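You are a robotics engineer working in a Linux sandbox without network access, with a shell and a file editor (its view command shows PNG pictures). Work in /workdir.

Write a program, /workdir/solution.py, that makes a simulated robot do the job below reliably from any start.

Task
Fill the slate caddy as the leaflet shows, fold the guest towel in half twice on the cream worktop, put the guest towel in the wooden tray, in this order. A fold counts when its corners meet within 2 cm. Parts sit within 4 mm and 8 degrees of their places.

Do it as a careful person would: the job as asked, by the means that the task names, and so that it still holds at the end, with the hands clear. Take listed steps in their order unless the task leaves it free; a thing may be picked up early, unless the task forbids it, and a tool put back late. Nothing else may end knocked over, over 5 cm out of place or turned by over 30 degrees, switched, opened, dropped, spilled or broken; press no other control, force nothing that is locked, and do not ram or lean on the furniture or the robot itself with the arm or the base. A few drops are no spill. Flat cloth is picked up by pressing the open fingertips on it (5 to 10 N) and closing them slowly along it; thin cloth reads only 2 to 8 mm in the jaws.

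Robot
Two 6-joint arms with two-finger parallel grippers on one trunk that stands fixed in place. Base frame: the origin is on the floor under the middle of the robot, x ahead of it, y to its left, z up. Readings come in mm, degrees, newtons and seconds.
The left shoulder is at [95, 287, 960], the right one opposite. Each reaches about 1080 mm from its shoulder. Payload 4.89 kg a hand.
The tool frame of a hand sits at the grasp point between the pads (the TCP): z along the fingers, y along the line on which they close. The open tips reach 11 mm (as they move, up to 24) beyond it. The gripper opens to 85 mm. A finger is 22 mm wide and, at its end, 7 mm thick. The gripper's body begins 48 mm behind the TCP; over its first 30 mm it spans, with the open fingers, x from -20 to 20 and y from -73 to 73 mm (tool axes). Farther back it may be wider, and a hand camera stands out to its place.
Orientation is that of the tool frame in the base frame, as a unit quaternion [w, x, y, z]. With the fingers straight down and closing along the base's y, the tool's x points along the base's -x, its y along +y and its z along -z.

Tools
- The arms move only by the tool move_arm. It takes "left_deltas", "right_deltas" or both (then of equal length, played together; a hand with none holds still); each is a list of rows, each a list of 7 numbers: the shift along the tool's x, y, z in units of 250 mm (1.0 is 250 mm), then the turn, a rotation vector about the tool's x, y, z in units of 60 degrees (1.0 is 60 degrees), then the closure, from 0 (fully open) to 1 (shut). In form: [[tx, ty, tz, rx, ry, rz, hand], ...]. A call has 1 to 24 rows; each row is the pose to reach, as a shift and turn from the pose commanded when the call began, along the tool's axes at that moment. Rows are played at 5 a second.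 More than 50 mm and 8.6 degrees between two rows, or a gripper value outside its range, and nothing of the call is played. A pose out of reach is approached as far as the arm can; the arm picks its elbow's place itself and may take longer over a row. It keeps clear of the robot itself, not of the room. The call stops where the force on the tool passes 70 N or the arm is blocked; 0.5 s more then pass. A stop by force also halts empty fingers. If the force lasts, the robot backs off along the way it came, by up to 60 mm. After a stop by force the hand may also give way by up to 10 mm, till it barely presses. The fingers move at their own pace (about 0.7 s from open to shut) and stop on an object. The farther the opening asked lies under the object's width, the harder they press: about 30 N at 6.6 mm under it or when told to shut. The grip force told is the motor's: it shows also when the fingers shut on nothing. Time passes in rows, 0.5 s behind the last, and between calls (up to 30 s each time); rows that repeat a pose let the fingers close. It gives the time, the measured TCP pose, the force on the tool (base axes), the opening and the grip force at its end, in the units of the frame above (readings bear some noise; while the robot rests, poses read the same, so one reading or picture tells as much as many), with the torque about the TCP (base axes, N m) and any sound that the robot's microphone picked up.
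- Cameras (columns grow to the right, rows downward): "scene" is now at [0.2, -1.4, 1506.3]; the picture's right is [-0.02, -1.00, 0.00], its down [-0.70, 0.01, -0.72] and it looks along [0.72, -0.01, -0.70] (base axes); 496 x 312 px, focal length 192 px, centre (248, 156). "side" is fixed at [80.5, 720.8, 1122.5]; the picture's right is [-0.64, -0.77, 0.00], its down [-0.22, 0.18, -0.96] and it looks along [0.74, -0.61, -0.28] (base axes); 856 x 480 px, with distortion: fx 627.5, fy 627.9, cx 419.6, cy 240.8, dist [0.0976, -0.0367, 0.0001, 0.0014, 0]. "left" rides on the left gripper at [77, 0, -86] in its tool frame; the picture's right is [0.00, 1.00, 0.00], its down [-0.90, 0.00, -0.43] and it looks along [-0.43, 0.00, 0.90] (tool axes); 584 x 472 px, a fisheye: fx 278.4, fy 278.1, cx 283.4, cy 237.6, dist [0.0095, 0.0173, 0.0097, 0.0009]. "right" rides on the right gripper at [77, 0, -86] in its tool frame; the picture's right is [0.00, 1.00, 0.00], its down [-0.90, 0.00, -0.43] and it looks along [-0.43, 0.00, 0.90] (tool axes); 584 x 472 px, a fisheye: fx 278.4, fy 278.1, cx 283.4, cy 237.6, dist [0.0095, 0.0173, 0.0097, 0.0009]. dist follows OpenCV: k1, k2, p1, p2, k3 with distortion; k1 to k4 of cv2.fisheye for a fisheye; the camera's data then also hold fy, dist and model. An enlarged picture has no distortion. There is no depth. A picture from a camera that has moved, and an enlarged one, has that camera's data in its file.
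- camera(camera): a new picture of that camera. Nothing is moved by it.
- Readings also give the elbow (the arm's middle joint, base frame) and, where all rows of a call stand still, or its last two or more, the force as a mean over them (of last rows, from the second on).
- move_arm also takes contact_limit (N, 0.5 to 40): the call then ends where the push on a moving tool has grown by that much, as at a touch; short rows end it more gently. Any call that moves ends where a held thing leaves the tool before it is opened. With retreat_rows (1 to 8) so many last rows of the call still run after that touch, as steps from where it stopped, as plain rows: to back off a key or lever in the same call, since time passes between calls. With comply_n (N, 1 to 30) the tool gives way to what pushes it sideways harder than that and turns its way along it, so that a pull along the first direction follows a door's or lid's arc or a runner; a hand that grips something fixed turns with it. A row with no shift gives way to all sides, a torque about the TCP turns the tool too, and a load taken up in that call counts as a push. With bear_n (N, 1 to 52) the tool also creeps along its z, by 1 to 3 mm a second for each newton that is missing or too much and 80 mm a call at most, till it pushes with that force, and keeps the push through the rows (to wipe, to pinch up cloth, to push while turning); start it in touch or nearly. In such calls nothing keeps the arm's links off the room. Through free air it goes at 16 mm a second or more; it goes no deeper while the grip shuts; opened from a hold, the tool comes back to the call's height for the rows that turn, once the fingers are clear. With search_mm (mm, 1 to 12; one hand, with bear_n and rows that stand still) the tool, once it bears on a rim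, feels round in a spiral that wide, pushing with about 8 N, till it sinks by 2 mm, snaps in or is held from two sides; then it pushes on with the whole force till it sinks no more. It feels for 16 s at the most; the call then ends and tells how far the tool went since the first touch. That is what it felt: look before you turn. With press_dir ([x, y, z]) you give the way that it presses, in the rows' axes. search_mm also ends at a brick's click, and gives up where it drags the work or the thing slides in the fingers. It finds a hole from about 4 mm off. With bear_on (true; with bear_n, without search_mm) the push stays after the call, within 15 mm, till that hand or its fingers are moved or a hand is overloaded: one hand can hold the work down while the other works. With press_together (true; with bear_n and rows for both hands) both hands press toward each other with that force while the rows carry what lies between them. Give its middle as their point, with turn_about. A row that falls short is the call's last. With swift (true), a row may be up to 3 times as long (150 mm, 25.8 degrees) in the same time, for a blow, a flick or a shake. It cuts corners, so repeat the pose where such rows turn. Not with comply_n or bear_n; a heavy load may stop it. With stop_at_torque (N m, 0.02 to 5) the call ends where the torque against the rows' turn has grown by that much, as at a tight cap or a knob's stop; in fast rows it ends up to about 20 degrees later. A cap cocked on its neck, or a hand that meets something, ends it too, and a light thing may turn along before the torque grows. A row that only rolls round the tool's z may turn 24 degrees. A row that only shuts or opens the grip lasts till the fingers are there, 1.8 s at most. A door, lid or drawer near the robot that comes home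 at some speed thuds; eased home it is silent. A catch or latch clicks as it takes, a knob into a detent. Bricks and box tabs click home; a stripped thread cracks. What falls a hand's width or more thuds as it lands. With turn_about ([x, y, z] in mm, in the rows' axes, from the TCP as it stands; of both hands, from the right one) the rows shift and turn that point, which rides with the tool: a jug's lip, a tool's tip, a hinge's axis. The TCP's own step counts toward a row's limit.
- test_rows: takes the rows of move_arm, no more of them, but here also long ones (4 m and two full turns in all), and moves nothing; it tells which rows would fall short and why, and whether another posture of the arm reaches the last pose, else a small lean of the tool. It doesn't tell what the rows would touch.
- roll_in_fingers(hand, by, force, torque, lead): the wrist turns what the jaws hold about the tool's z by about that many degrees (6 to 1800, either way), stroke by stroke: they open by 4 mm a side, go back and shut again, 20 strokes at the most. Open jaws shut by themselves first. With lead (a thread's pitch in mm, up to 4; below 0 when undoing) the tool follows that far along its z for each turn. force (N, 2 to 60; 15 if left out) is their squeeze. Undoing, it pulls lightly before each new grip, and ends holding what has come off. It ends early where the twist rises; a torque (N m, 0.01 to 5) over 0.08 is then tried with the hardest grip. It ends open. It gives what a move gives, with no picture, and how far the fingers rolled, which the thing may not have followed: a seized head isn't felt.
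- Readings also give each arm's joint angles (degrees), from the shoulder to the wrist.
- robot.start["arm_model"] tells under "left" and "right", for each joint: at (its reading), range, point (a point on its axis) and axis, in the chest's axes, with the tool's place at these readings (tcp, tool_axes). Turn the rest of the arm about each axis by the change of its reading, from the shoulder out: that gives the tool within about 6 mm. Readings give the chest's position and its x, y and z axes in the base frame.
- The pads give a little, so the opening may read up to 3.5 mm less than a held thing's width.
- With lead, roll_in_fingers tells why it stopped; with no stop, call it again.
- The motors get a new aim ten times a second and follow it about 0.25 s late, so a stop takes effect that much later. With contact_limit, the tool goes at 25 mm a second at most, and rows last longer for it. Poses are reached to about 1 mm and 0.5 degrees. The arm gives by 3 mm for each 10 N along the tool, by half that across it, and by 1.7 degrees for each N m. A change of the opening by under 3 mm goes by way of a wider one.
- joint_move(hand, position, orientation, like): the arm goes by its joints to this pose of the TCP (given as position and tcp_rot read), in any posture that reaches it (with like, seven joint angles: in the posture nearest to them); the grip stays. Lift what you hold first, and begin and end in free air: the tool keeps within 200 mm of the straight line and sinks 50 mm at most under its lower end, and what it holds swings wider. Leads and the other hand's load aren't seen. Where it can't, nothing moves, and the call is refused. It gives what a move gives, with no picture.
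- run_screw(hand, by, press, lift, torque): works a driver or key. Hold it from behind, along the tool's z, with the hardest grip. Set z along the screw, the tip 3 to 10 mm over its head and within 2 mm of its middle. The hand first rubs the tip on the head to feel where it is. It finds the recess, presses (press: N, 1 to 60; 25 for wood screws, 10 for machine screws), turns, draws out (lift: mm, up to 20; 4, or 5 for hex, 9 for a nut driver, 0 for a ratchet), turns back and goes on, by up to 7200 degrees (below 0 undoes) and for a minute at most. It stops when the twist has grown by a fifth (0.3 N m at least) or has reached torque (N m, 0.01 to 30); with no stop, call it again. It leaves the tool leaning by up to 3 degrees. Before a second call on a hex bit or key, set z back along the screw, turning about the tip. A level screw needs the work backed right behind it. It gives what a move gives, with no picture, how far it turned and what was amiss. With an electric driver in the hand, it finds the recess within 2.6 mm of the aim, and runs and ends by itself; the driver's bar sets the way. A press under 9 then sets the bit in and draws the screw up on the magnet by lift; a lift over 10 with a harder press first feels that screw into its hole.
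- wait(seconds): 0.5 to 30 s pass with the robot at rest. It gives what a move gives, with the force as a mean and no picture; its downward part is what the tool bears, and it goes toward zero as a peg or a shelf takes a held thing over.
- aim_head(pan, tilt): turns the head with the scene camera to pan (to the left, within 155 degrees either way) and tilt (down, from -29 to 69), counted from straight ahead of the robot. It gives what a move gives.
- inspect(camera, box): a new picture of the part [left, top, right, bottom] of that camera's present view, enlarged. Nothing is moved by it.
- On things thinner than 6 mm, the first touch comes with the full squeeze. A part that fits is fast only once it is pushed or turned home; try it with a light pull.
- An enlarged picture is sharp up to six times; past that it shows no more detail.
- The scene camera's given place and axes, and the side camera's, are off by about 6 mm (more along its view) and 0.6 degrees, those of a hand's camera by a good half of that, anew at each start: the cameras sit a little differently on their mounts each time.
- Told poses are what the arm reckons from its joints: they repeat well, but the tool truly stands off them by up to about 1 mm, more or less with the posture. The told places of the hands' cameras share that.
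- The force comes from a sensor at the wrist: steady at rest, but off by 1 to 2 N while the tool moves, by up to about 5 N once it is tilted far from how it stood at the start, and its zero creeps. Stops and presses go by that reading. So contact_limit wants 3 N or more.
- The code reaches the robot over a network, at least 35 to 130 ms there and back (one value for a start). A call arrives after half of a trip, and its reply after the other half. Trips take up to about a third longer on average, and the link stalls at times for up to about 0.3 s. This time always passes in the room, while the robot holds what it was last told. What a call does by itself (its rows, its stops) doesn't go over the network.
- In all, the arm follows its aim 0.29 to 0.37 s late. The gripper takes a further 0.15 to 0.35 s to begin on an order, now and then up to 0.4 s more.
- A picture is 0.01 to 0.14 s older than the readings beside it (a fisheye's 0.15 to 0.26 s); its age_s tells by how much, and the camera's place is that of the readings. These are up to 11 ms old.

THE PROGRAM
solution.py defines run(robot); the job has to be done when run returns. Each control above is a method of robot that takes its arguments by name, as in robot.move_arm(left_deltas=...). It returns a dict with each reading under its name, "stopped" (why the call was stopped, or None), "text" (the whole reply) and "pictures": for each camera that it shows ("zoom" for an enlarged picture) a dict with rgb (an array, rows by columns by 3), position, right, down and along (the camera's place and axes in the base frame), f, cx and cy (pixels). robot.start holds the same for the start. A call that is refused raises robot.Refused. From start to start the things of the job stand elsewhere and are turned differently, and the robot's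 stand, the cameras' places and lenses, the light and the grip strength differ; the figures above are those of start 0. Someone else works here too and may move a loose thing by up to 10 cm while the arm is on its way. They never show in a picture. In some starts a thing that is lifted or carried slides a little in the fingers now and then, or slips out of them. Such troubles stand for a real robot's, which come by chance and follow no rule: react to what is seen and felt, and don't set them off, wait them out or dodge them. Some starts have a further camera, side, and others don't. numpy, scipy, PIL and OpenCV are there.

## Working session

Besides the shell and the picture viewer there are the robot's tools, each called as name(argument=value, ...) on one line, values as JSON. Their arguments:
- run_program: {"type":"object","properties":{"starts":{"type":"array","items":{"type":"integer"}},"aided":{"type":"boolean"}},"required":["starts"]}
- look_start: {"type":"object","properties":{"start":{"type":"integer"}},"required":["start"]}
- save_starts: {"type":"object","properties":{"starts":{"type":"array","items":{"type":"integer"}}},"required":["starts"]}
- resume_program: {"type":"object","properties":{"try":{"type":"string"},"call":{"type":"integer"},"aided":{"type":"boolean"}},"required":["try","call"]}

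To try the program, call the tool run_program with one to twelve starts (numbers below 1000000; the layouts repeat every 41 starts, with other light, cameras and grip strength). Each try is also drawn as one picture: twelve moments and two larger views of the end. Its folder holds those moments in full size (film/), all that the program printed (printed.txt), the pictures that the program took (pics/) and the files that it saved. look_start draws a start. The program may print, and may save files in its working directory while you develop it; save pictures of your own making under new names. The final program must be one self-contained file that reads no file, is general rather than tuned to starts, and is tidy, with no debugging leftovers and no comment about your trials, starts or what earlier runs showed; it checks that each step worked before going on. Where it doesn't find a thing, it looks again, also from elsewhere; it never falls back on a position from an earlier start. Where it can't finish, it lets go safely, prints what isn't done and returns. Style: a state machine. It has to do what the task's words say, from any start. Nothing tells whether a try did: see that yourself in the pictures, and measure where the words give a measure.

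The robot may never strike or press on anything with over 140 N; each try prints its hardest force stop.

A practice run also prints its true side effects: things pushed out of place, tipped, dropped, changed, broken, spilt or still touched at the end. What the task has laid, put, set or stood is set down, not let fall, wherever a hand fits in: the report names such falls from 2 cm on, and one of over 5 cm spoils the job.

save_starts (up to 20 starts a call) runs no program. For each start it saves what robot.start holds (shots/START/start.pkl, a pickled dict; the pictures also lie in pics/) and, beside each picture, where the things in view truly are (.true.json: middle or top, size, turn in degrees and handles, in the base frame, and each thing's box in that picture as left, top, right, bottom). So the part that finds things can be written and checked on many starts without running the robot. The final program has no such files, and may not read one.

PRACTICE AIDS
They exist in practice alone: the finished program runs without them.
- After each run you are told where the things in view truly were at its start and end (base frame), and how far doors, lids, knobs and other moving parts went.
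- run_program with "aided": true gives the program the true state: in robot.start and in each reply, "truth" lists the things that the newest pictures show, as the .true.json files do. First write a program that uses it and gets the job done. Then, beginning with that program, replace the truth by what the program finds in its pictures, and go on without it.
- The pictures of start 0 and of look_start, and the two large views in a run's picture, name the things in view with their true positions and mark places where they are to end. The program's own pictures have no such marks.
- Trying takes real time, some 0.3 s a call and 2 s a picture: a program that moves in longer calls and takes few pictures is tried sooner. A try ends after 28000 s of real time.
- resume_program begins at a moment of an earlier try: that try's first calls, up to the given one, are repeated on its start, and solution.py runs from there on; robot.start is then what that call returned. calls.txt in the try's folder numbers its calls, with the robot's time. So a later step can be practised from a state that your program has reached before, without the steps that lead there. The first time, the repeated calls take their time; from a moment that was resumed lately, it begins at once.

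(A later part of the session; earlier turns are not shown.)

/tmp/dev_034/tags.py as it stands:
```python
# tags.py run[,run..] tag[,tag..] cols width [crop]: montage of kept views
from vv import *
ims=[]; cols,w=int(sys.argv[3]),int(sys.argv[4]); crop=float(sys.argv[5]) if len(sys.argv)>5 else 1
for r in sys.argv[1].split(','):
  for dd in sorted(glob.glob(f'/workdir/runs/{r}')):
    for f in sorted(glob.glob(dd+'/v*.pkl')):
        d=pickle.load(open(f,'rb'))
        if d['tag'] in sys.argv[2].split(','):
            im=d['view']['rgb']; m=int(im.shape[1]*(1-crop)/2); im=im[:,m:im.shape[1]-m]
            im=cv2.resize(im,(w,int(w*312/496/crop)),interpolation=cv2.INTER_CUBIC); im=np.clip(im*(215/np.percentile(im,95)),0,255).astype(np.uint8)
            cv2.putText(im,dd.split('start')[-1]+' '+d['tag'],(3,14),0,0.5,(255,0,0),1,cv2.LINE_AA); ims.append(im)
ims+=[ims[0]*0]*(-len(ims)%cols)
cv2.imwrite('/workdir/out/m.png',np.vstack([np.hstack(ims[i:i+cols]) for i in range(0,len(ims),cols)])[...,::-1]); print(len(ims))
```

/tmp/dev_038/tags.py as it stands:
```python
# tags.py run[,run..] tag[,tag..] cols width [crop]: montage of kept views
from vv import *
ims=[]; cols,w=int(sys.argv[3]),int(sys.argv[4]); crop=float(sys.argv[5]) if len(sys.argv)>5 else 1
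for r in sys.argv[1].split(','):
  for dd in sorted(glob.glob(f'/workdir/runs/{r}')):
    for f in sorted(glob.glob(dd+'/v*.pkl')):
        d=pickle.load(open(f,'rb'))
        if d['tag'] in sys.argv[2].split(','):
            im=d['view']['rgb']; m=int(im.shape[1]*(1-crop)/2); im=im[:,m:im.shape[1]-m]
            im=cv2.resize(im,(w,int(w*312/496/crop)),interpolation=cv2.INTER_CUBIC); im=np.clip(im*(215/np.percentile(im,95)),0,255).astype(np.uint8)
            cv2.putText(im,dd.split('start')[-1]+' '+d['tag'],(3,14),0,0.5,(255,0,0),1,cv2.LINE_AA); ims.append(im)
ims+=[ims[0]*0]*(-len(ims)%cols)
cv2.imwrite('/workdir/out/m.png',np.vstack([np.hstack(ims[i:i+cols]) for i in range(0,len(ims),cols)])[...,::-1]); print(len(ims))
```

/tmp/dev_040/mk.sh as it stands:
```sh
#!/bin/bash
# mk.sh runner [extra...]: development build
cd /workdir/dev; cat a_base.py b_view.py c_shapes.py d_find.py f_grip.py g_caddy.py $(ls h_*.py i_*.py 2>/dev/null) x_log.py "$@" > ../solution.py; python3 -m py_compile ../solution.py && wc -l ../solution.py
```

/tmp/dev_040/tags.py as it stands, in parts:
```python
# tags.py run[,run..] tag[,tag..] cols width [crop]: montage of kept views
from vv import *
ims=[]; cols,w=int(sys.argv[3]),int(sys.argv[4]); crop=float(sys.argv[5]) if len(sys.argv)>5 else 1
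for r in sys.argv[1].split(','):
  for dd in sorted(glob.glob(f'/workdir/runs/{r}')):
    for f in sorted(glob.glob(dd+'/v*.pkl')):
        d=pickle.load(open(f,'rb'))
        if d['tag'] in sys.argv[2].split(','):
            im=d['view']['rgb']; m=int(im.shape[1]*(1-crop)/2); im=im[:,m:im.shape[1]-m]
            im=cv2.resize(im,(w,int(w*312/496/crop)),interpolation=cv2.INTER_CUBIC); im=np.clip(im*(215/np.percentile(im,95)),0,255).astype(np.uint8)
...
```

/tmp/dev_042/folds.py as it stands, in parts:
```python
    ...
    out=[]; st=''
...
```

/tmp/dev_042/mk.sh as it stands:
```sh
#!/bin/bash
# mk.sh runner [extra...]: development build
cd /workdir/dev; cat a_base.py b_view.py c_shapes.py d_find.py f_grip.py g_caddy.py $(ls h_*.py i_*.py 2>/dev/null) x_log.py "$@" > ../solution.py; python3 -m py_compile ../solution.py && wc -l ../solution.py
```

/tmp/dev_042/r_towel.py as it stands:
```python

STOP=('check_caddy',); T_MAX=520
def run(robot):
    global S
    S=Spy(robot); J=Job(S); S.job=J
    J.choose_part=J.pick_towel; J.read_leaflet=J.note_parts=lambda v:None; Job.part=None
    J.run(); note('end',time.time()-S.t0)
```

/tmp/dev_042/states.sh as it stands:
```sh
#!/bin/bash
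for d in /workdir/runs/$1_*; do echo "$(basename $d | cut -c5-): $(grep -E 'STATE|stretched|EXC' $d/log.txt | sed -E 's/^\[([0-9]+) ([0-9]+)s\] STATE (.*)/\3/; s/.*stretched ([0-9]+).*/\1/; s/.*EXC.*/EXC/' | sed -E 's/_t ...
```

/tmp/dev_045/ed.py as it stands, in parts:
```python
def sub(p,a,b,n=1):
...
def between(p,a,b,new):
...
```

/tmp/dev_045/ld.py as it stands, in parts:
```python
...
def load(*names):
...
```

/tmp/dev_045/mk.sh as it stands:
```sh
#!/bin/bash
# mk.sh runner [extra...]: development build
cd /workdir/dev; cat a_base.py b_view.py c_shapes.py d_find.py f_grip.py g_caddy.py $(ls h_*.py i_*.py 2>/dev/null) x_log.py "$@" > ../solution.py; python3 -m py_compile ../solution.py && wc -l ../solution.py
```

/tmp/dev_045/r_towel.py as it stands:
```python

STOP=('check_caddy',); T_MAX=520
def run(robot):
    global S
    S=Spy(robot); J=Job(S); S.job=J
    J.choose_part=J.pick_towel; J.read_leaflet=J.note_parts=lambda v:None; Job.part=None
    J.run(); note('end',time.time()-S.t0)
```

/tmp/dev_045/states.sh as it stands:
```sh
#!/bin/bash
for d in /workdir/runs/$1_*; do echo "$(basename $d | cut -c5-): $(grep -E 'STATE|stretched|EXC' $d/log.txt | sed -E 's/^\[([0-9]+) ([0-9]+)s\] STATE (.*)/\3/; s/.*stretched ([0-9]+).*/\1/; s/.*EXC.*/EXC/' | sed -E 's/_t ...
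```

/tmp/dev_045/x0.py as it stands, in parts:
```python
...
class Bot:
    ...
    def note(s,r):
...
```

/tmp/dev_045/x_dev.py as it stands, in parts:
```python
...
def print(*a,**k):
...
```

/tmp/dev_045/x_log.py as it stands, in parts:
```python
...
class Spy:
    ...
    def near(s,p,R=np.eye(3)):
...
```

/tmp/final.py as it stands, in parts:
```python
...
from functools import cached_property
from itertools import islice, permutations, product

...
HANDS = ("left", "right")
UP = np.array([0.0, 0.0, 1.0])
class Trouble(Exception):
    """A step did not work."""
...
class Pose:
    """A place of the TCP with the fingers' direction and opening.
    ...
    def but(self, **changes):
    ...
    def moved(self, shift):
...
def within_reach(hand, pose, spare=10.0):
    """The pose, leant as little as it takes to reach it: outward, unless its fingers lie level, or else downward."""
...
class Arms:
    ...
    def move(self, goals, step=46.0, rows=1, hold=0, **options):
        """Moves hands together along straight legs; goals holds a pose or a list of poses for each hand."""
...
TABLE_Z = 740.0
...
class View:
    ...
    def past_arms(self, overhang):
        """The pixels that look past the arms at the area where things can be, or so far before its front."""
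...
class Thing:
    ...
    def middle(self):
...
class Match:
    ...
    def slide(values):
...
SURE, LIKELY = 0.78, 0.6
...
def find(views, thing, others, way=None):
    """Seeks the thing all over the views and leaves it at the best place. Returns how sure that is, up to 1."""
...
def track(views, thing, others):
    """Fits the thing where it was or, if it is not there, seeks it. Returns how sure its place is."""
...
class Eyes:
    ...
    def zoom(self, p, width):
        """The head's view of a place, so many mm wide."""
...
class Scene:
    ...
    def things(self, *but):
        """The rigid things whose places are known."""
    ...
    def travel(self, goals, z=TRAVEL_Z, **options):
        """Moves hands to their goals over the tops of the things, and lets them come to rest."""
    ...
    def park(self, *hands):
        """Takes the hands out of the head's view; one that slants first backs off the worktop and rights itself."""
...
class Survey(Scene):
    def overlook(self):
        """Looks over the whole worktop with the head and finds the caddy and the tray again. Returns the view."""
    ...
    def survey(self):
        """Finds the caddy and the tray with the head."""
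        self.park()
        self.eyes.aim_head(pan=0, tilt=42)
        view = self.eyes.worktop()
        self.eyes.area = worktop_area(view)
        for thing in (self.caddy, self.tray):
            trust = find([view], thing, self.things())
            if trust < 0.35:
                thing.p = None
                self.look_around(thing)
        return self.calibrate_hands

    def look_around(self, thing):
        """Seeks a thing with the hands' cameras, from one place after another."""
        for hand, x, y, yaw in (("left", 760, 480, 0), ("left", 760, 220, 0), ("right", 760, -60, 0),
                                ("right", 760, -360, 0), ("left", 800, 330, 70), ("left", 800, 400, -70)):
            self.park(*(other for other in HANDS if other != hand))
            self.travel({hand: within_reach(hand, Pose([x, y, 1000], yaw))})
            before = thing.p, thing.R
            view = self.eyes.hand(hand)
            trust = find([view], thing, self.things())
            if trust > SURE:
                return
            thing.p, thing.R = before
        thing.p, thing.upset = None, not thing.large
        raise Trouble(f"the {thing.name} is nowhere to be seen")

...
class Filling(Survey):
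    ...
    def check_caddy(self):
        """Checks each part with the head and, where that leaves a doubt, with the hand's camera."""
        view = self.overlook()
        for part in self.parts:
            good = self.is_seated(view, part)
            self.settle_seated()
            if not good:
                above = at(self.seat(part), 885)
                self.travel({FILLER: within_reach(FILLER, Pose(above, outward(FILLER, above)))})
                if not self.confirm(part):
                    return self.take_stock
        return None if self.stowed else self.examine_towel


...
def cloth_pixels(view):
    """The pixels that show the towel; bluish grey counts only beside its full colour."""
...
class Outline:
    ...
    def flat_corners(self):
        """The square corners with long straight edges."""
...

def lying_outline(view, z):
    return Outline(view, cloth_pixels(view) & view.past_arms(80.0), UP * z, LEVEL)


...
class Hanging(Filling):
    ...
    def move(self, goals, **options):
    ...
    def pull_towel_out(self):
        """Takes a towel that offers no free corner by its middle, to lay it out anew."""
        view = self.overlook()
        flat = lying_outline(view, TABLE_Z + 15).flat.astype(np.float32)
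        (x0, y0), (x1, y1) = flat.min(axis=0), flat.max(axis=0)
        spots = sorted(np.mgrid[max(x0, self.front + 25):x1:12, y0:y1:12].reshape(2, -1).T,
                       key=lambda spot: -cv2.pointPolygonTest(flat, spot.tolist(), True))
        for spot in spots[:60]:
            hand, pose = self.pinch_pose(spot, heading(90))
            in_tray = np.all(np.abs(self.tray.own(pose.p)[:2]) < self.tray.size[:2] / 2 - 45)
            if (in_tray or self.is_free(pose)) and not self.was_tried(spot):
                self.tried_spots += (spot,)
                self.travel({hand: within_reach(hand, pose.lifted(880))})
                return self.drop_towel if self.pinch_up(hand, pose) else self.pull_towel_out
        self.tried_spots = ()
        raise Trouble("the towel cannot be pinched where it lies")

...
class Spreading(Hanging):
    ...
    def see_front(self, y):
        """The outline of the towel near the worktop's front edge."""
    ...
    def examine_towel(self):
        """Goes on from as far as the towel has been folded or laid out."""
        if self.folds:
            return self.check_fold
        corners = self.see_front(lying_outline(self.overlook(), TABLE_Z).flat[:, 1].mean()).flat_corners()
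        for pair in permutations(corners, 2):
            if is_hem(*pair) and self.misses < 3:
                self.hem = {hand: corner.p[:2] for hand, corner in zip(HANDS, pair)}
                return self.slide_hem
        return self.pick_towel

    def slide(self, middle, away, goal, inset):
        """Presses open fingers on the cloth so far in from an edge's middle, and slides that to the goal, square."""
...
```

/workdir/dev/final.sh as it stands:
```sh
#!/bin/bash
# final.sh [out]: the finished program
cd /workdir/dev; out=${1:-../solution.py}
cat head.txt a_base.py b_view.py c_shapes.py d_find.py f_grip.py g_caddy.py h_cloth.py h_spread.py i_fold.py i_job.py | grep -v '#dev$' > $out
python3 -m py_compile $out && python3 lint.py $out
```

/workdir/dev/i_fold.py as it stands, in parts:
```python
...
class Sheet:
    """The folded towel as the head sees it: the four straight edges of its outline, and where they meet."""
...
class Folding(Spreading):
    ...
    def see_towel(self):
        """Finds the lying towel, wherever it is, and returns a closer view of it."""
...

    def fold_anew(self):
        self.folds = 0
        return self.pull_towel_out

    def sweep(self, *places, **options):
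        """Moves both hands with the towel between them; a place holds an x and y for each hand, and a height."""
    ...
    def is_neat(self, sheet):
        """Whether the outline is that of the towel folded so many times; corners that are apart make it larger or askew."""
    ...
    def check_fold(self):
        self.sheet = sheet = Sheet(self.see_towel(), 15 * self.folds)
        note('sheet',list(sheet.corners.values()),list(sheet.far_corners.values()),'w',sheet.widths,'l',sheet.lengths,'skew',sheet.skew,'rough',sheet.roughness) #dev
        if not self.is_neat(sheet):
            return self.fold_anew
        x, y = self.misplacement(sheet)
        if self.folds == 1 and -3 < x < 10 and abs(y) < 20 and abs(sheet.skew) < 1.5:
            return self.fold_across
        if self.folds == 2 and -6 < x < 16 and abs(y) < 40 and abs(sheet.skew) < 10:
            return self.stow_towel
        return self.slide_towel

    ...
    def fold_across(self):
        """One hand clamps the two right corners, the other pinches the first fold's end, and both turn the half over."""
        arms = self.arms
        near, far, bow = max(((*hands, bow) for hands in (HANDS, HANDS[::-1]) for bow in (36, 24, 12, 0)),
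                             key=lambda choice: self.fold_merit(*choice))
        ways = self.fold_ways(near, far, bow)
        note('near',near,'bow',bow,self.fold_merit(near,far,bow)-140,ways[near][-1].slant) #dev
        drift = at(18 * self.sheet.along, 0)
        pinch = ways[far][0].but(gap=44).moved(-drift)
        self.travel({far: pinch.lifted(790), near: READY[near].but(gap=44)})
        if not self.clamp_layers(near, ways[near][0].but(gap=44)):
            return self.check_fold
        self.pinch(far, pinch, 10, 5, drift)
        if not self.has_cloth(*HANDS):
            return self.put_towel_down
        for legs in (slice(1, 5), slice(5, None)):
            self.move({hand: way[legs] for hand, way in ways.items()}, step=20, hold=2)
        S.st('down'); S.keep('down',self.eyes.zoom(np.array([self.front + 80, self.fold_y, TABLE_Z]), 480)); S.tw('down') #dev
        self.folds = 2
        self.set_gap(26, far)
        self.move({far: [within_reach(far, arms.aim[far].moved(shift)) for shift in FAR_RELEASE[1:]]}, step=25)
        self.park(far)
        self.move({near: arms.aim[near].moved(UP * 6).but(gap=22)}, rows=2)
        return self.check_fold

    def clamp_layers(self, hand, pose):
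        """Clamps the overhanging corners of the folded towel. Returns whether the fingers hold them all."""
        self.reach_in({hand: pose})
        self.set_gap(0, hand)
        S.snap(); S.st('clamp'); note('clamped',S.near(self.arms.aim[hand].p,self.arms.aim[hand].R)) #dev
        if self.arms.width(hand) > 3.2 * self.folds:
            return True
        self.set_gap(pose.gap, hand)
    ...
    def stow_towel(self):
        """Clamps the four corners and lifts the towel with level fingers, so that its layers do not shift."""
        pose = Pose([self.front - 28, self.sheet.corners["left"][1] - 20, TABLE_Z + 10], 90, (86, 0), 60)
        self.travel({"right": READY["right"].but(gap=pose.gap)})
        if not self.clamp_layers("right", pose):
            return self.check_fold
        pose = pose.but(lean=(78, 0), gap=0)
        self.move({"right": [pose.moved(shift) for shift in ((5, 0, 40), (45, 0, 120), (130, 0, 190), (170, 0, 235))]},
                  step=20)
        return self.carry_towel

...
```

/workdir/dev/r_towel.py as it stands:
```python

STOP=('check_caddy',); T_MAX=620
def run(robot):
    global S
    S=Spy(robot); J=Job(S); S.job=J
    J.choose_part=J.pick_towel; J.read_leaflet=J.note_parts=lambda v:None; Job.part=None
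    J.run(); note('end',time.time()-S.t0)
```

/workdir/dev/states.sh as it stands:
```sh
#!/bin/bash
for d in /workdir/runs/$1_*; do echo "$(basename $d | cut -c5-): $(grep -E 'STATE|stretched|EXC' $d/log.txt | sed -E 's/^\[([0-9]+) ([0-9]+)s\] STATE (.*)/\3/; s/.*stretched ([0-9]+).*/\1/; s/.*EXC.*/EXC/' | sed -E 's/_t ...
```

```bash
cd /workdir; python3 dev/folds.py 059; dev/states.sh 059 | cut -c1-900
```

```text
059_start59 F1 (2,2) (-2,6) | F1 (1,2) (-4,7) | F2 (1,2)(1,4)(-1,4) z23 max4 | T (6,3)(4,6)(1,2) z18 max7
059_start60 F1 (4,2) (-4,8) | F1 (3,2) (-4,8) | F2 (2,3)(0,5)(-1,-2) z21 max7 | T (6,5)(4,7)(3,-3) z18 max10
059_start62 F1 (0,3) (-1,7) | F1 (0,3) (-2,8) | F2 (-1,4)(3,12)(2,10) z25 max12 | T (1,2)(6,13)(7,5) z19 max14
059_start63 F1 (4,0) (-1,6) | F1 (3,0) (-1,6) | F2 (4,0)(2,3)(-4,-7) z21 max12 | T (8,2)(5,6)(-3,-8) z17 max16
059_start64 F1 (7,6) (-5,13) | F1 (6,6) (-5,12) | F2 (7,6)(-2,1)(3,15) z18 max15
059_start65 F1 (2,3) (-1,7) | F1 (2,3) (-2,7) | F2 (2,3)(2,7)(3,15) z21 max15 | T (7,4)(5,10)(6,16) z17 max17
059_start67 F1 (1,2) (-4,6) | F1 (1,2) (-5,6) | F2 (1,2)(2,7)(5,14) z16 max15 | T (2,3)(4,7)(9,12) z15 max15
059_start68 F1 (6,2) (1,9) | F1 (6,3) (0,9) | F2 (7,3)(2,5)(1,11) z22 max11 | T (8,3)(4,7)(3,11) z17 max11
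059_start69 F1 (0,5) (-3,10) | F1 (-1,6) (-4,10) | F2 (-1,6)(2,8)(-3,1) z22 max9 | T (4,4)(6,8)(1,-4) z17 max13
059_start70 F1 (5,2) (-9,8) | F1 (3,3) (-8,8) | F2 (3,3)(-7,7)(-5,1) z23 max11 | T (7,5)(-1,8)(1,-1) z18 max9
059_start71 F1 (4,4) (-3,6) | F1 (2,3) (-2,6) | F2 (1,2)(0,7)(-4,-1) z25 max9 | T (7,5)(8,13)(7,5) z17 max15
059_start72 F1 (2,4) (-2,3) | F1 (3,3) (-2,4) | F2 (2,4)(-3,4)(-6,-4) z23 max11 | T (6,6)(1,7)(0,-2) z19 max10
start59:  P P P P P P check_caddy examine pick seek take untwist 255 examine slide_hem clamp_hem st 258 lay F1 chk slide chk F2 chk stow carry lay_in_tray check_tray check_caddy 
start60:  P P P P P P check_caddy examine pick seek drop examine pick pick seek drop examine pick seek drop examine pick pick seek take untwist 242 240 218 237 examine pick seek take untwist 207 182 264 examine slide_hem clamp_hem st 258 lay F1 chk slide chk F2 chk stow carry lay_in_tray check_tray check_caddy 
start62:  P P P P P P set_part_down take_stock P check_caddy examine pick seek take untwist 231 examine slide_hem clamp_hem st 257 lay F1 chk slide chk F2 chk stow carry lay_in_tray check_tray check_caddy 
start63:  P P set_part_down take_stock P P recover_part take_stock inspect_part P P P P check_caddy examine pick seek take untwist 228 223 203 examine slide_hem clamp_hem st 252 lay F1 chk slide chk F2 chk stow carry lay_in_tray check_tray check_caddy 
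start64:  P P P P P P check_caddy examine pick seek take untwist 265 232 211 187 244 examine pick seek drop examine pick seek take seek drop examine pick seek drop examine pick seek take seek drop examine pick seek take untwist 275 examine pick seek take untwist 239 examine slide_hem clamp_hem st 256 lay F1 chk slide chk F2 chk stow carry 
start65:  P P P P P P check_caddy examine pick seek take untwist 259 examine slide_hem clamp_hem st 255 lay F1 chk slide chk F2 chk stow carry lay_in_tray check_tray check_caddy 
start67:  P P P P P P check_caddy examine pick seek take untwist 245 225 188 184 234 examine pick seek take untwist 250 examine slide_hem clamp_hem st 261 lay F1 chk slide chk F2 chk stow carry lay_in_tray check_tray check_caddy 
start68:  P P P P P P check_caddy examine pick seek take untwist 242 examine slide_hem clamp_hem st 259 lay F1 chk slide chk F2 chk stow carry lay_in_tray check_tray check_caddy 
start69:  P P P P P P check_caddy examine pick seek take untwist 242 examine slide_hem clamp_hem st 259 lay F1 chk slide chk F2 chk stow carry lay_in_tray check_tray check_caddy 
start70:  P P P P EXC recover recover_part take_stock inspect_part P set_part_down take_stock P recover_part take_stock inspect_part P set_part_down take_stock P P P check_caddy examine pick seek drop examine pick pick pick seek drop examine pick seek drop examine pick pick seek take untwist 214 190 268 examine slide_hem clamp_hem st 260 lay F1 chk slide chk F2 chk stow carry lay_in_tray check_tray check_caddy 
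start71:  P P P P P P check_caddy examine pick seek drop examine pick seek take untwist 248 234 214 examine pick pick pick pick seek drop examine pick seek drop examine pick seek drop examine pick seek take untwist 246 242 260 252 247 examine slide_hem clamp_hem st 261 lay F1 chk slide chk F2 chk stow carry lay_in_tray check_tray check_caddy 
start72:  P set_part_down take_stock P P P P P P check_caddy examine pick seek drop examine pick seek take untwist 217 212 182 201 examine slide_hem clamp_hem st 260 lay F1 chk slide chk F2 chk stow carry lay_in_tray check_tray check_caddy 
```

```bash
cd /workdir; for f in runs/059_start*/log.txt; do echo $f $(tail -1 $f); done; nproc; grep -h "EXC\|SHORT\|STOP" runs/059_start*/log.txt | cut -c1-200 | head; dev/final.sh; grep -n "S\.\|note(" solution.py | grep -v "HANDS\|TINTS\|RINGS\|SLOTS\|HOLES" | head
```

```text
runs/059_start59/log.txt [264 450s] end 1709.8
runs/059_start60/log.txt [538 932s] end 3181.0
runs/059_start62/log.txt [286 484s] end 1661.6
runs/059_start63/log.txt [328 547s] end 1963.8
runs/059_start64/log.txt [787 1310s] end 3961.5
runs/059_start65/log.txt [275 466s] end 1627.0
runs/059_start67/log.txt [376 641s] end 2286.7
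runs/059_start68/log.txt [263 455s] end 1729.8
runs/059_start69/log.txt [286 473s] end 1859.9
runs/059_start70/log.txt [598 1074s] end 3210.7
runs/059_start71/log.txt [634 1101s] end 3253.4
runs/059_start72/log.txt [347 600s] end 2012.9
2
[90 140s]   STOP stopped in row 1 (left hand): the held thing left the tool; the commanded pose is now the measured one
[87 132s]   STOP stopped in row 11 (left hand): the held thing left the tool; the commanded pose is now the measured one
[87 132s] EXC Traceback (most recent call last):
[124 226s]   STOP stopped in row 5 (left hand): the held thing left the tool; the commanded pose is now the measured one
UNUSED local find_top view 575
UNUSED local edges eye 692
UNUSED local edges eye 716
lines 2590 long []
2557:            if visits[name] > MOST_VISITS.get(name, 30):
```

```bash
cd /workdir; cat /tmp/f2.py 2>/dev/null | head -40; cat dev/folds.py; for s in 59 63 65 67; do echo == $s; grep -A14 "STATE fold_across" runs/059_start$s/log.txt | cut -c1-250; done
```

```text
import sys,re,glob,numpy as np
for f in sorted(sum((glob.glob(f'/workdir/runs/{r}_*/log.txt') for r in sys.argv[1:]),[])):
    L=open(f).read().split('\n'); ks=[i for i,l in enumerate(L) if 'STATE fold_across' in l]
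    if not ks: continue
    k=ks[-1]; get=lambda l:np.array(eval(re.search(r'(\[\[.*\]\]) open',l)[1].replace(' ',',')),float)
    before=get([l for l in L[:k] if 'towel sheet' in l][-1]); seen=[l for l in L[:k] if '] sheet [' in l][-1]
    sc=[float(x) for x in re.findall(r'-?[\d.]+',seen.split('sheet')[1])[:4]]
    try:
        down=get([l for l in L[k:] if 'towel down' in l][0]); after=get([l for l in L[k:] if 'towel sheet' in l][0])
    except IndexError: continue
    o=np.argsort(after[:,2]); ref=np.array([*sc[:2],0]); fm=lambda C:' '.join(f'({x:3.0f},{y:3.0f})' for x,y,z in C[o]-ref)
    cl=[l for l in L[k:] if '] clamp l' in l][0]; dn=[l for l in L[k:] if '] down l' in l][0]
    near=[l for l in L[k:] if '] near' in l][0].split()[3:6:2]
    P=[np.array(eval(x),float) for x in re.findall(r'[lr] (\[[^\]]*\]) F',cl)][near[0]=='right']; Q=[np.array(eval(x),float) for x in re.findall(r'[lr] (\[[^\]]*\]) F',dn)][near[0]=='right']
    print(f.split('/')[-2].replace('_start',':').ljust(7),near[0][0],near[1],'w',*re.findall(r' w([\d.]+)',dn),'| W%.0f'%(sc[1]-sc[3]),'in',(before[o[2:]]-P)[:,:2].astype(int).tolist(),'tcp',(Q-ref)[:2].round(),'\n     L',' '.join(f'({x:3.0f},{y:3.0f})' for x,y,z in before[o[:2]]-ref),'down',fm(down),'after',fm(after))
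# folds.py run: true corner gaps at each stage
import sys,re,glob,numpy as np
for f in sorted(glob.glob(f'/workdir/runs/{sys.argv[1]}*/log.txt')):
    out=[]; st=''
    for l in open(f):
        if 'STATE' in l: st=l.split()[-1]
        m=re.search(r'towel (sheet|held down|laid|down) (\[\[.*\]\]) open (\S+)',l)
        if '] ears' in l: out.append('\n   ears '+l.split('ears')[1].strip())
        if m and m[1]=='sheet':
            C=np.array(eval(m[2].replace(' ',',')),float)
            if float(m[3])>0.38:
                prs=[(0,1),(3,2)]; d=[(C[a]-C[b])*(1 if C[a][2]>C[b][2] else -1) for a,b in prs]; d=d if C[0][1]>C[3][1] else d[::-1]
                out.append('F1 '+' '.join(f'({x[0]:.0f},{x[1]:.0f})' for x in d))
            else:
                C=C[np.argsort(C[:,2])]; D=C-C[0]
                out.append(('T ' if st=='check_tray' else 'F2 ')+''.join(f'({x[0]:.0f},{x[1]:.0f})' for x in D[1:])+f' z{D[3,2]:.0f} max{max(np.hypot(*(a-b)[:2]) for a in C for b in C):.0f}')
    print(f.split('/')[-2],' | '.join(out))
== 59
[221 360s] STATE fold_across
[221 360s] near left bow 24 -1.00 86.0
[226 374s] clamp l [567, -292, 743] F[3.0, 0.2, 2.8] w5.3 r [752, -292, 790] F[-0.4, -0.7, -0.1] w44.4
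[226 374s] clamped c3[-5 1 5]
[228 378s] pinch l [567, -291, 744] F[2.8, 0.3, 1.6] w5.3 r [752, -274, 768] F[-0.9, -4.5, 10.9] w12.9
[230 386s] down l [576, -26, 765] F[4.0, -0.3, 0.7] w4.4 r [743, -73, 789] F[0.2, 0.7, 1.9] w12.9
[231 386s]     towel down [[578 -18 743] [577 -21 736] [585 -9 765] [580 -25 764]] open 0.26 top 782.0
[235 397s] STATE check_fold
[240 407s] track caddy 1.00 e[1.94 0.20 0.00] y-0.1
[241 407s]     towel sheet [[578 -19 747] [577 -21 738] [576 -17 761] [578 -17 754]] open 0.26 top 775.0
[241 407s] sheet [[571.0 -16.1] [563.9 -153.8]] [[774.7 -19.3] [767.7 -164.2]] w [137.9 145.0] l [203.8 204.0] skew -2.92 rough 0.80
[241 407s] STATE stow_towel
[246 420s] clamp l [300, 740, 1062] F[0.3, -0.5, -0.1] w22.3 r [568, -36, 750] F[2.1, 3.7, 1.0] w8.7
[246 420s] clamped c1[-15 4 11]
[247 425s] STATE carry_towel
== 63
[285 457s] STATE fold_across
[285 457s] near left bow 24 -1.00 86.0
[290 472s] clamp l [571, -289, 744] F[-4.0, -0.9, 1.7] w5.2 r [752, -287, 790] F[0.0, -0.5, -0.9] w44.4
[290 472s] clamped c3[-5 2 2]
[292 477s] pinch l [571, -289, 744] F[-3.1, -1.1, 0.3] w5.2 r [754, -272, 769] F[0.1, -3.8, 10.5] w12.5
[294 485s] down l [579, -26, 766] F[-1.9, -2.1, -0.6] w4.8 r [746, -73, 790] F[-1.5, 0.4, 2.4] w12.5
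[295 485s]     towel down [[584 -22 745] [580 -22 738] [584 -11 766] [582 -26 765]] open 0.25 top 784.0
[299 496s] STATE check_fold
[304 505s] track caddy 1.00 e[0.35 0.15 0.00] y0.0
[305 505s]     towel sheet [[583 -21 749] [579 -21 740] [575 -28 761] [581 -18 755]] open 0.27 top 777.0
[305 505s] sheet [[575.2 -15.9] [569.4 -161.7]] [[778.7 -24.9] [768.3 -166.7]] w [145.9 142.2] l [203.7 198.9] skew -2.27 rough 0.78
[305 505s] STATE stow_towel
[310 518s] clamp l [301, 740, 1062] F[0.6, -0.1, 0.8] w21.6 r [570, -36, 751] F[-1.3, -1.8, 1.3] w9.2
[310 518s] clamped c2[-8 -2 4]
[311 522s] STATE carry_towel
== 65
[232 378s] STATE fold_across
[232 378s] near left bow 24 -1.00 86.0
[237 392s] clamp l [569, -288, 744] F[1.4, 0.7, 2.9] w5.2 r [754, -288, 792] F[-0.7, 0.1, -1.4] w44.4
[237 392s] clamped c3[-7 2 5]
[239 397s] pinch l [569, -288, 744] F[2.1, 1.2, 2.6] w4.8 r [754, -271, 769] F[0.3, -3.2, 9.1] w11.6
[241 405s] down l [577, -24, 766] F[2.6, 0.0, 1.3] w4.4 r [743, -71, 790] F[-2.0, 1.4, -0.4] w11.6
[242 405s]     towel down [[580 -19 745] [578 -22 739] [585 -6 766] [582 -22 765]] open 0.26 top 786.0
[246 416s] STATE check_fold
[251 425s] track caddy 0.99 e[0.23 0.41 0.00] y0.6
[252 425s]     towel sheet [[580 -19 748] [578 -22 739] [581 -7 760] [580 -15 754]] open 0.27 top 775.0
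[252 425s] sheet [[573.0 -13.0] [566.4 -146.5]] [[774.5 -7.43] [772.6 -152.9]] w [133.7 145.4] l [201.6 206.3] skew -2.81 rough 1.52
[252 425s] STATE stow_towel
[257 438s] clamp l [300, 739, 1063] F[0.7, -0.3, -0.3] w21.6 r [568, -33, 750] F[0.3, 0.7, 1.1] w8.8
[257 438s] clamped c1[-11 3 12]
[258 442s] STATE carry_towel
== 67
[333 551s] STATE fold_across
[333 551s] near left bow 24 -1.00 86.0
[338 565s] clamp l [567, -290, 744] F[-1.8, 0.5, -0.4] w4.8 r [752, -291, 789] F[-1.1, 0.3, -0.2] w44.4
[338 565s] clamped c1[-7 0 4]
[340 569s] pinch l [567, -290, 745] F[-0.3, 1.1, -0.9] w4.8 r [752, -274, 768] F[-0.8, -3.5, 10.0] w9.9
[342 578s] down l [578, -24, 766] F[0.5, -0.9, -1.6] w4.4 r [743, -73, 789] F[-3.2, 1.1, 1.7] w9.7
[343 578s]     towel down [[586 -8 766] [581 -23 765] [578 -22 746] [577 -25 740]] open 0.25 top 784.0
[347 588s] STATE check_fold
[352 598s] track caddy 1.00 e[1.17 0.53 0.00] y-0.0
[353 598s]     towel sheet [[582 -10 758] [579 -17 754] [578 -22 748] [577 -24 742]] open 0.26 top 775.0
[353 598s] sheet [[575.4 -12.6] [565.1 -146.1]] [[777.0 -16.3] [772.4 -160.3]] w [133.8 144.1] l [201.6 207.8] skew -4.44 rough 0.91
[353 598s] STATE stow_towel
[358 611s] clamp l [300, 739, 1064] F[-0.5, 0.7, -0.1] w22.4 r [568, -33, 751] F[-0.2, 1.3, 0.3] w7.9
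[358 611s] clamped c3[-9 3 10]
[359 615s] STATE carry_towel
```

```bash
cd /workdir; python3 /tmp/f2.py 058 059; dev/py dev/tags.py '059_start6[3579]' down,sheet2,in 3 520 2>&1 | tail -1
```

```text
058:58  r 36 w 13.4 4.8 | W289 in [[4, -2], [7, -12]] tcp [ 4. -4.] 
     L (  6, -8) (  6, -2) down (  8, -1) ( 10,  5) (  8, -6) ( 12, 11) after (  8, -1) (  8,  5) (  6,  4) (  2, -4)
059:59  l 24 w 4.4 12.9 | W284 in [[5, -4], [9, -11]] tcp [ 7. -5.] 
     L (  6, -3) (  7, -1) down (  8, -0) (  9,  3) ( 11, -4) ( 16, 12) after (  8, -0) (  9,  2) (  9,  4) (  7,  4)
059:60  l 12 w 4.8 14.1 | W288 in [[4, -5], [8, -13]] tcp [ 4. -5.] 
     L (  5, -7) (  8, -5) down (  6,  4) (  8,  6) (  8, -6) ( 12, 11) after (  6,  4) (  8,  7) (  6,  9) (  5,  2)
059:62  l 24 w 4.7 12.2 | W285 in [[4, -7], [6, -15]] tcp [ 8. -4.] 
     L (  4, -7) (  4, -4) down (  6, -7) (  5, -4) ( 10, -0) ( 14, 16) after (  5, -8) (  4, -4) (  8,  4) (  7,  2)
059:63  l 24 w 4.8 12.5 | W282 in [[3, -5], [4, -11]] tcp [ 6. -5.] 
     L (  6, -1) (  9, -1) down (  7, -1) ( 11, -1) (  9, -5) ( 11, 10) after (  6,  0) ( 10,  0) (  8,  3) (  2, -7)
059:64  r 36 w 6.7 4.0 | W291 in [[2, 1], [7, -11]] tcp [ 7. -5.] 
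     L (  6,-10) ( 12, -4) down (  8, -7) ( 15, -1) (  9,-11) ( 15, 10) after (  7, -7) ( 14, -1) (  5, -6) ( 10,  8)
059:65  l 24 w 4.4 11.6 | W283 in [[5, -7], [7, -14]] tcp [ 7. -4.] 
     L (  7, -4) (  9, -1) down (  8, -2) ( 10,  1) ( 12, -2) ( 15, 14) after (  8, -2) ( 10,  1) ( 10,  5) ( 11, 13)
059:67  l 24 w 4.4 9.7 | W284 in [[4, -7], [9, -13]] tcp [ 8. -4.] 
     L (  5, -5) (  6, -3) down (  7, -5) (  8, -2) ( 11, -3) ( 16, 12) after (  7, -4) (  8, -2) (  9,  3) ( 12, 10)
059:68  l 24 w 4.3 12.9 | W283 in [[3, -4], [3, -13]] tcp [ 9. -4.] 
     L (  5, -4) ( 11, -1) down (  7, -3) ( 13, -1) ( 11, -4) ( 10, 14) after (  6, -3) ( 13, -0) (  8,  2) (  7,  8)
059:69  l 12 w 4.4 12.8 | W287 in [[7, -2], [11, -12]] tcp [ 8. -5.] 
     L (  8, -8) (  8, -2) down ( 10, -7) ( 10, -2) ( 14, -7) ( 18,  8) after ( 10, -7) ( 10, -1) ( 12,  1) (  8, -6)
059:70  l 24 w 5.0 6.3 | W285 in [[-3, -5], [5, -13]] tcp [ 5. -4.] 
     L (  7, -5) ( 10, -2) down (  8, -3) ( 11,  0) (  3, -5) ( 12, 12) after (  8, -3) ( 11,  0) (  1,  4) (  3, -2)
059:71  l 24 w 4.7 6.8 | W285 in [[2, -7], [4, -13]] tcp [ 6. -4.] 
     L (  7, -6) (  9, -3) down (  8,  2) ( 10,  5) (  8, -1) ( 12, 15) after (  8,  2) (  9,  4) (  8,  9) (  4,  1)
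059:72  l 24 w 4.8 12.0 | W284 in [[4, -7], [6, -11]] tcp [ 6. -5.] 
     L (  7, -6) ( 10, -3) down (  9, -0) ( 11,  5) (  9, -3) ( 13, 11) after (  9,  1) ( 11,  5) (  6,  5) (  3, -3)
18
```

View /workdir/out/m.png

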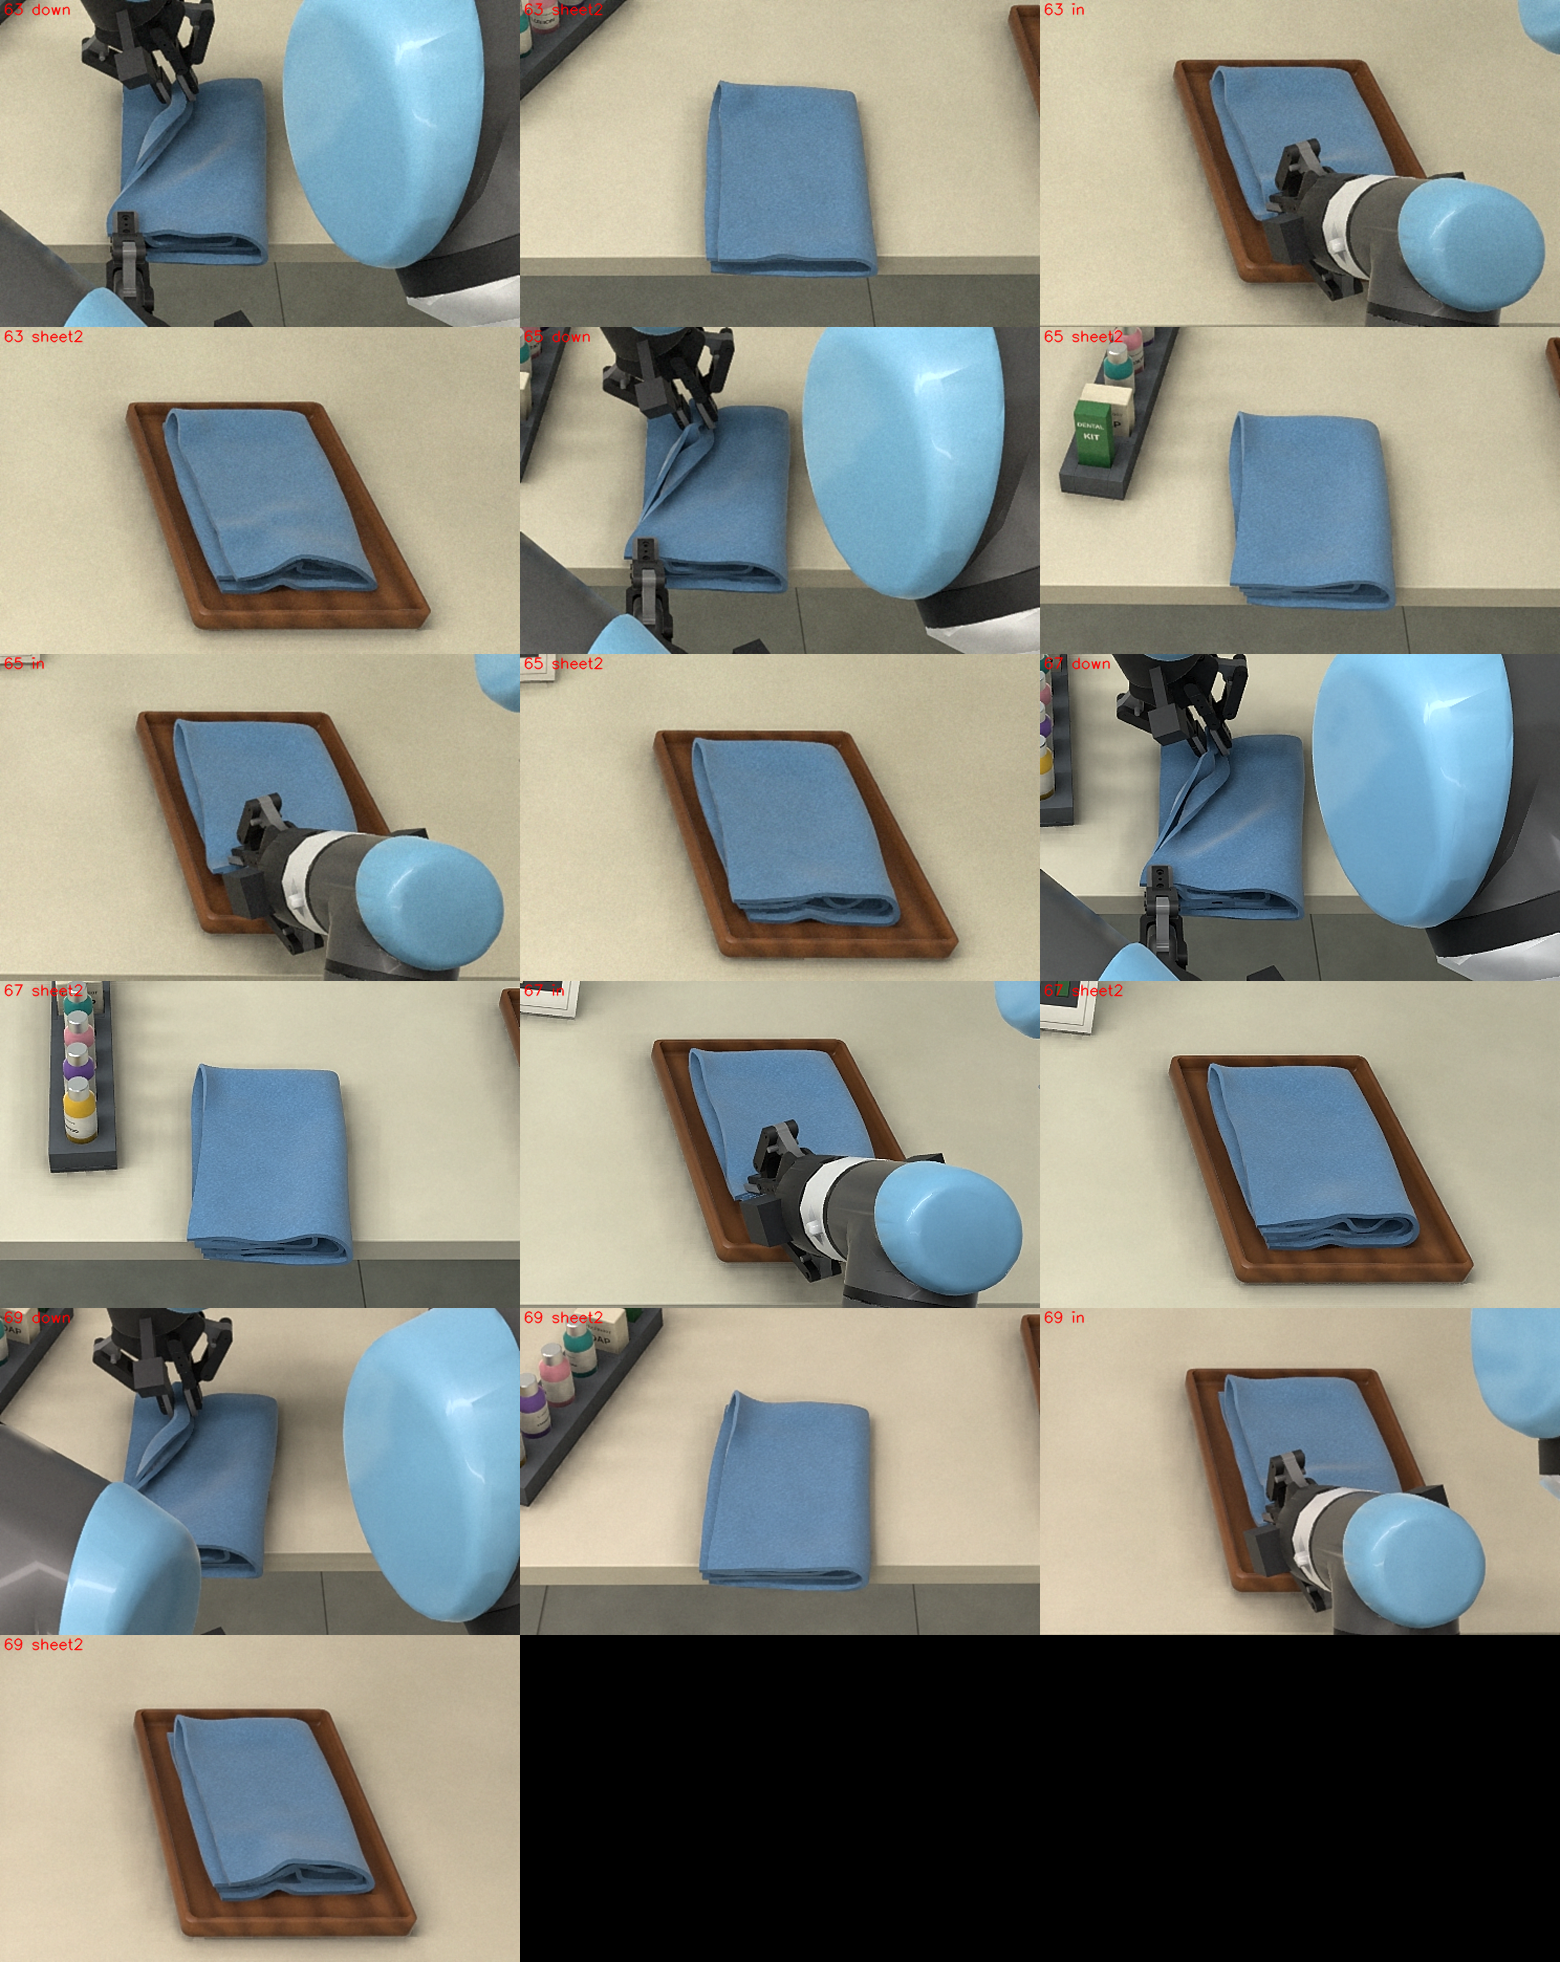

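```bash
cd /workdir/dev; cp -r /workdir/dev /tmp/dev_059; python3 - <<'E'
from ed import *
between('g_caddy.py','    def look_around(self, thing):','            trust = find([view], thing, self.things())\n            note(\'look_around\'','''    def hand_views(self):
        """Yields what the hands' cameras show from one place after another."""
        for hand, x, y, yaw in (("left", 760, 480, 0), ("left", 760, 220, 0), ("right", 760, -60, 0),
                                ("right", 760, -360, 0), ("left", 800, 330, 70), ("left", 800, 400, -70)):
            self.park(*(other for other in HANDS if other != hand))
            self.travel({hand: within_reach(hand, Pose([x, y, 1000], yaw))})
            yield self.eyes.hand(hand)

    def look_around(self, thing):
        """Seeks a thing with the hands' cameras."""
        for view in self.hand_views():
            before = thing.p, thing.R
''')
sub('a_base.py','from itertools import islice,','from itertools import chain, islice,')
sub('h_cloth.py','''def lying_outline(view, z):''','''def shows_towel(view):
    return (cloth_pixels(view) & view.past_arms(80.0)).sum() > 1500


def lying_outline(view, z):''')
sub('h_spread.py','''        """Takes a towel that offers no free corner by its middle, to lay it out anew."""
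        view = self.overlook()
''','''        """Seeks a towel that is out of sight, badly folded or has no free corner, and takes it by its middle."""
        self.folds = 0
        view = next(filter(shows_towel, chain([self.overlook()], self.hand_views())), None)
        if view is None:
            raise Trouble("the towel is nowhere to be seen")
        self.park()
''')
sub('h_spread.py','''        if self.folds:
            return self.check_fold
        corners = self.see_front(lying_outline(self.overlook(), TABLE_Z).flat[:, 1].mean()).flat_corners()
''','''        view = self.overlook()
        if not shows_towel(view):
            return self.pull_towel_out
        if self.folds:
            return self.check_fold
        corners = self.see_front(lying_outline(view, TABLE_Z).flat[:, 1].mean()).flat_corners()
''')
sub('i_fold.py','''    def fold_anew(self):
        self.folds = 0
        return self.pull_towel_out

''','')
sub('i_fold.py','self.fold_anew','self.pull_towel_out',0)
sub('i_fold.py','''        self.move({near: arms.aim[near].moved(UP * 6).but(gap=22)}, rows=2)
        return self.check_fold
''','''        self.move({near: arms.aim[near].moved(UP * 6).but(gap=22)}, rows=2)
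        return self.draw_towel_in

    def draw_towel_in(self):
        """Finishes the folding by sliding the towel wholly onto the worktop, where it lies flat to be checked."""
        sheet = Sheet(self.see_towel(), 15 * self.folds)
        if self.is_neat(sheet):
            self.slide(sheet.near, sheet.away, np.array([self.front + 22, sheet.near[1]]), 100)
        return self.check_fold
''')
sub('i_fold.py','''        pose = Pose([self.front - 28, self.sheet.corners["left"][1] - 20,''','''        if track([self.eyes.zoom(self.tray.p, 700)], self.tray, self.things()) < LIKELY:
            self.look_around(self.tray)
            self.park()
        pose = Pose([self.front - 28, self.sheet.corners["left"][1] - 20,''')
E
./final.sh /tmp/final.py; sed -n 100,125p g_caddy.py; cd ..; dev/mk.sh r_all.py
cat > /tmp/moved.py <<'E'
import glob,pickle,sys,numpy as np
for d in sorted(sum((glob.glob(f'/workdir/runs/{r}_*') for r in sys.argv[1:]),[])):
    last={}; out=[]
    for f in sorted(glob.glob(d+'/snap_*.pkl')):
        try: s=pickle.load(open(f,'rb'))
        except Exception as e: continue
        for n,t in s['truth'].items():
            c=t.get('centre')
            if c is None or 'towel' in n and n!='towel tray': continue
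            c=np.array(c,float)
            if n in last and np.hypot(*(c-last[n])[:2])>12 and abs(c[2]-last[n][2])<1.5: out.append((n,s['state'],s['n'],(c-last[n]).round().tolist()))
            last[n]=c
    if out: print(d.split('/')[-1],out)
E
dev/py /tmp/moved.py 034 040 043 044 045 058 059; tail -1 runs/058_start58/log.txt
```

```text
UNUSED local find_top view 575
UNUSED local edges eye 692
UNUSED local edges eye 716
lines 2611 long []
            if trust < 0.35:
                thing.p = None
                self.look_around(thing)
        return self.calibrate_hands

    def hand_views(self):
        """Yields what the hands' cameras show from one place after another."""
        for hand, x, y, yaw in (("left", 760, 480, 0), ("left", 760, 220, 0), ("right", 760, -60, 0),
                                ("right", 760, -360, 0), ("left", 800, 330, 70), ("left", 800, 400, -70)):
            self.park(*(other for other in HANDS if other != hand))
            self.travel({hand: within_reach(hand, Pose([x, y, 1000], yaw))})
            yield self.eyes.hand(hand)

    def look_around(self, thing):
        """Seeks a thing with the hands' cameras."""
        for view in self.hand_views():
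            before = thing.p, thing.R
            trust = find([view], thing, self.things())
            note('look_around',thing.name,trust,S.err(thing)); S.keep('around '+thing.name,view) #dev
            if trust > SURE:
                return
            thing.p, thing.R = before
        thing.p, thing.upset = None, not thing.large
        raise Trouble(f"the {thing.name} is nowhere to be seen")

    def calibrate_hands(self):
2768 ../solution.py
040_start7 [('guest soap', 'recover_part', 50, [10.0, 8.0, 0.0])]
[267 447s] end 641.8
```

```bash
cd /workdir; sed -i 's/T_MAX=620/T_MAX=430/' dev/r_towel.py; dev/mk.sh r_towel.py
```

```text
2769 ../solution.py
```

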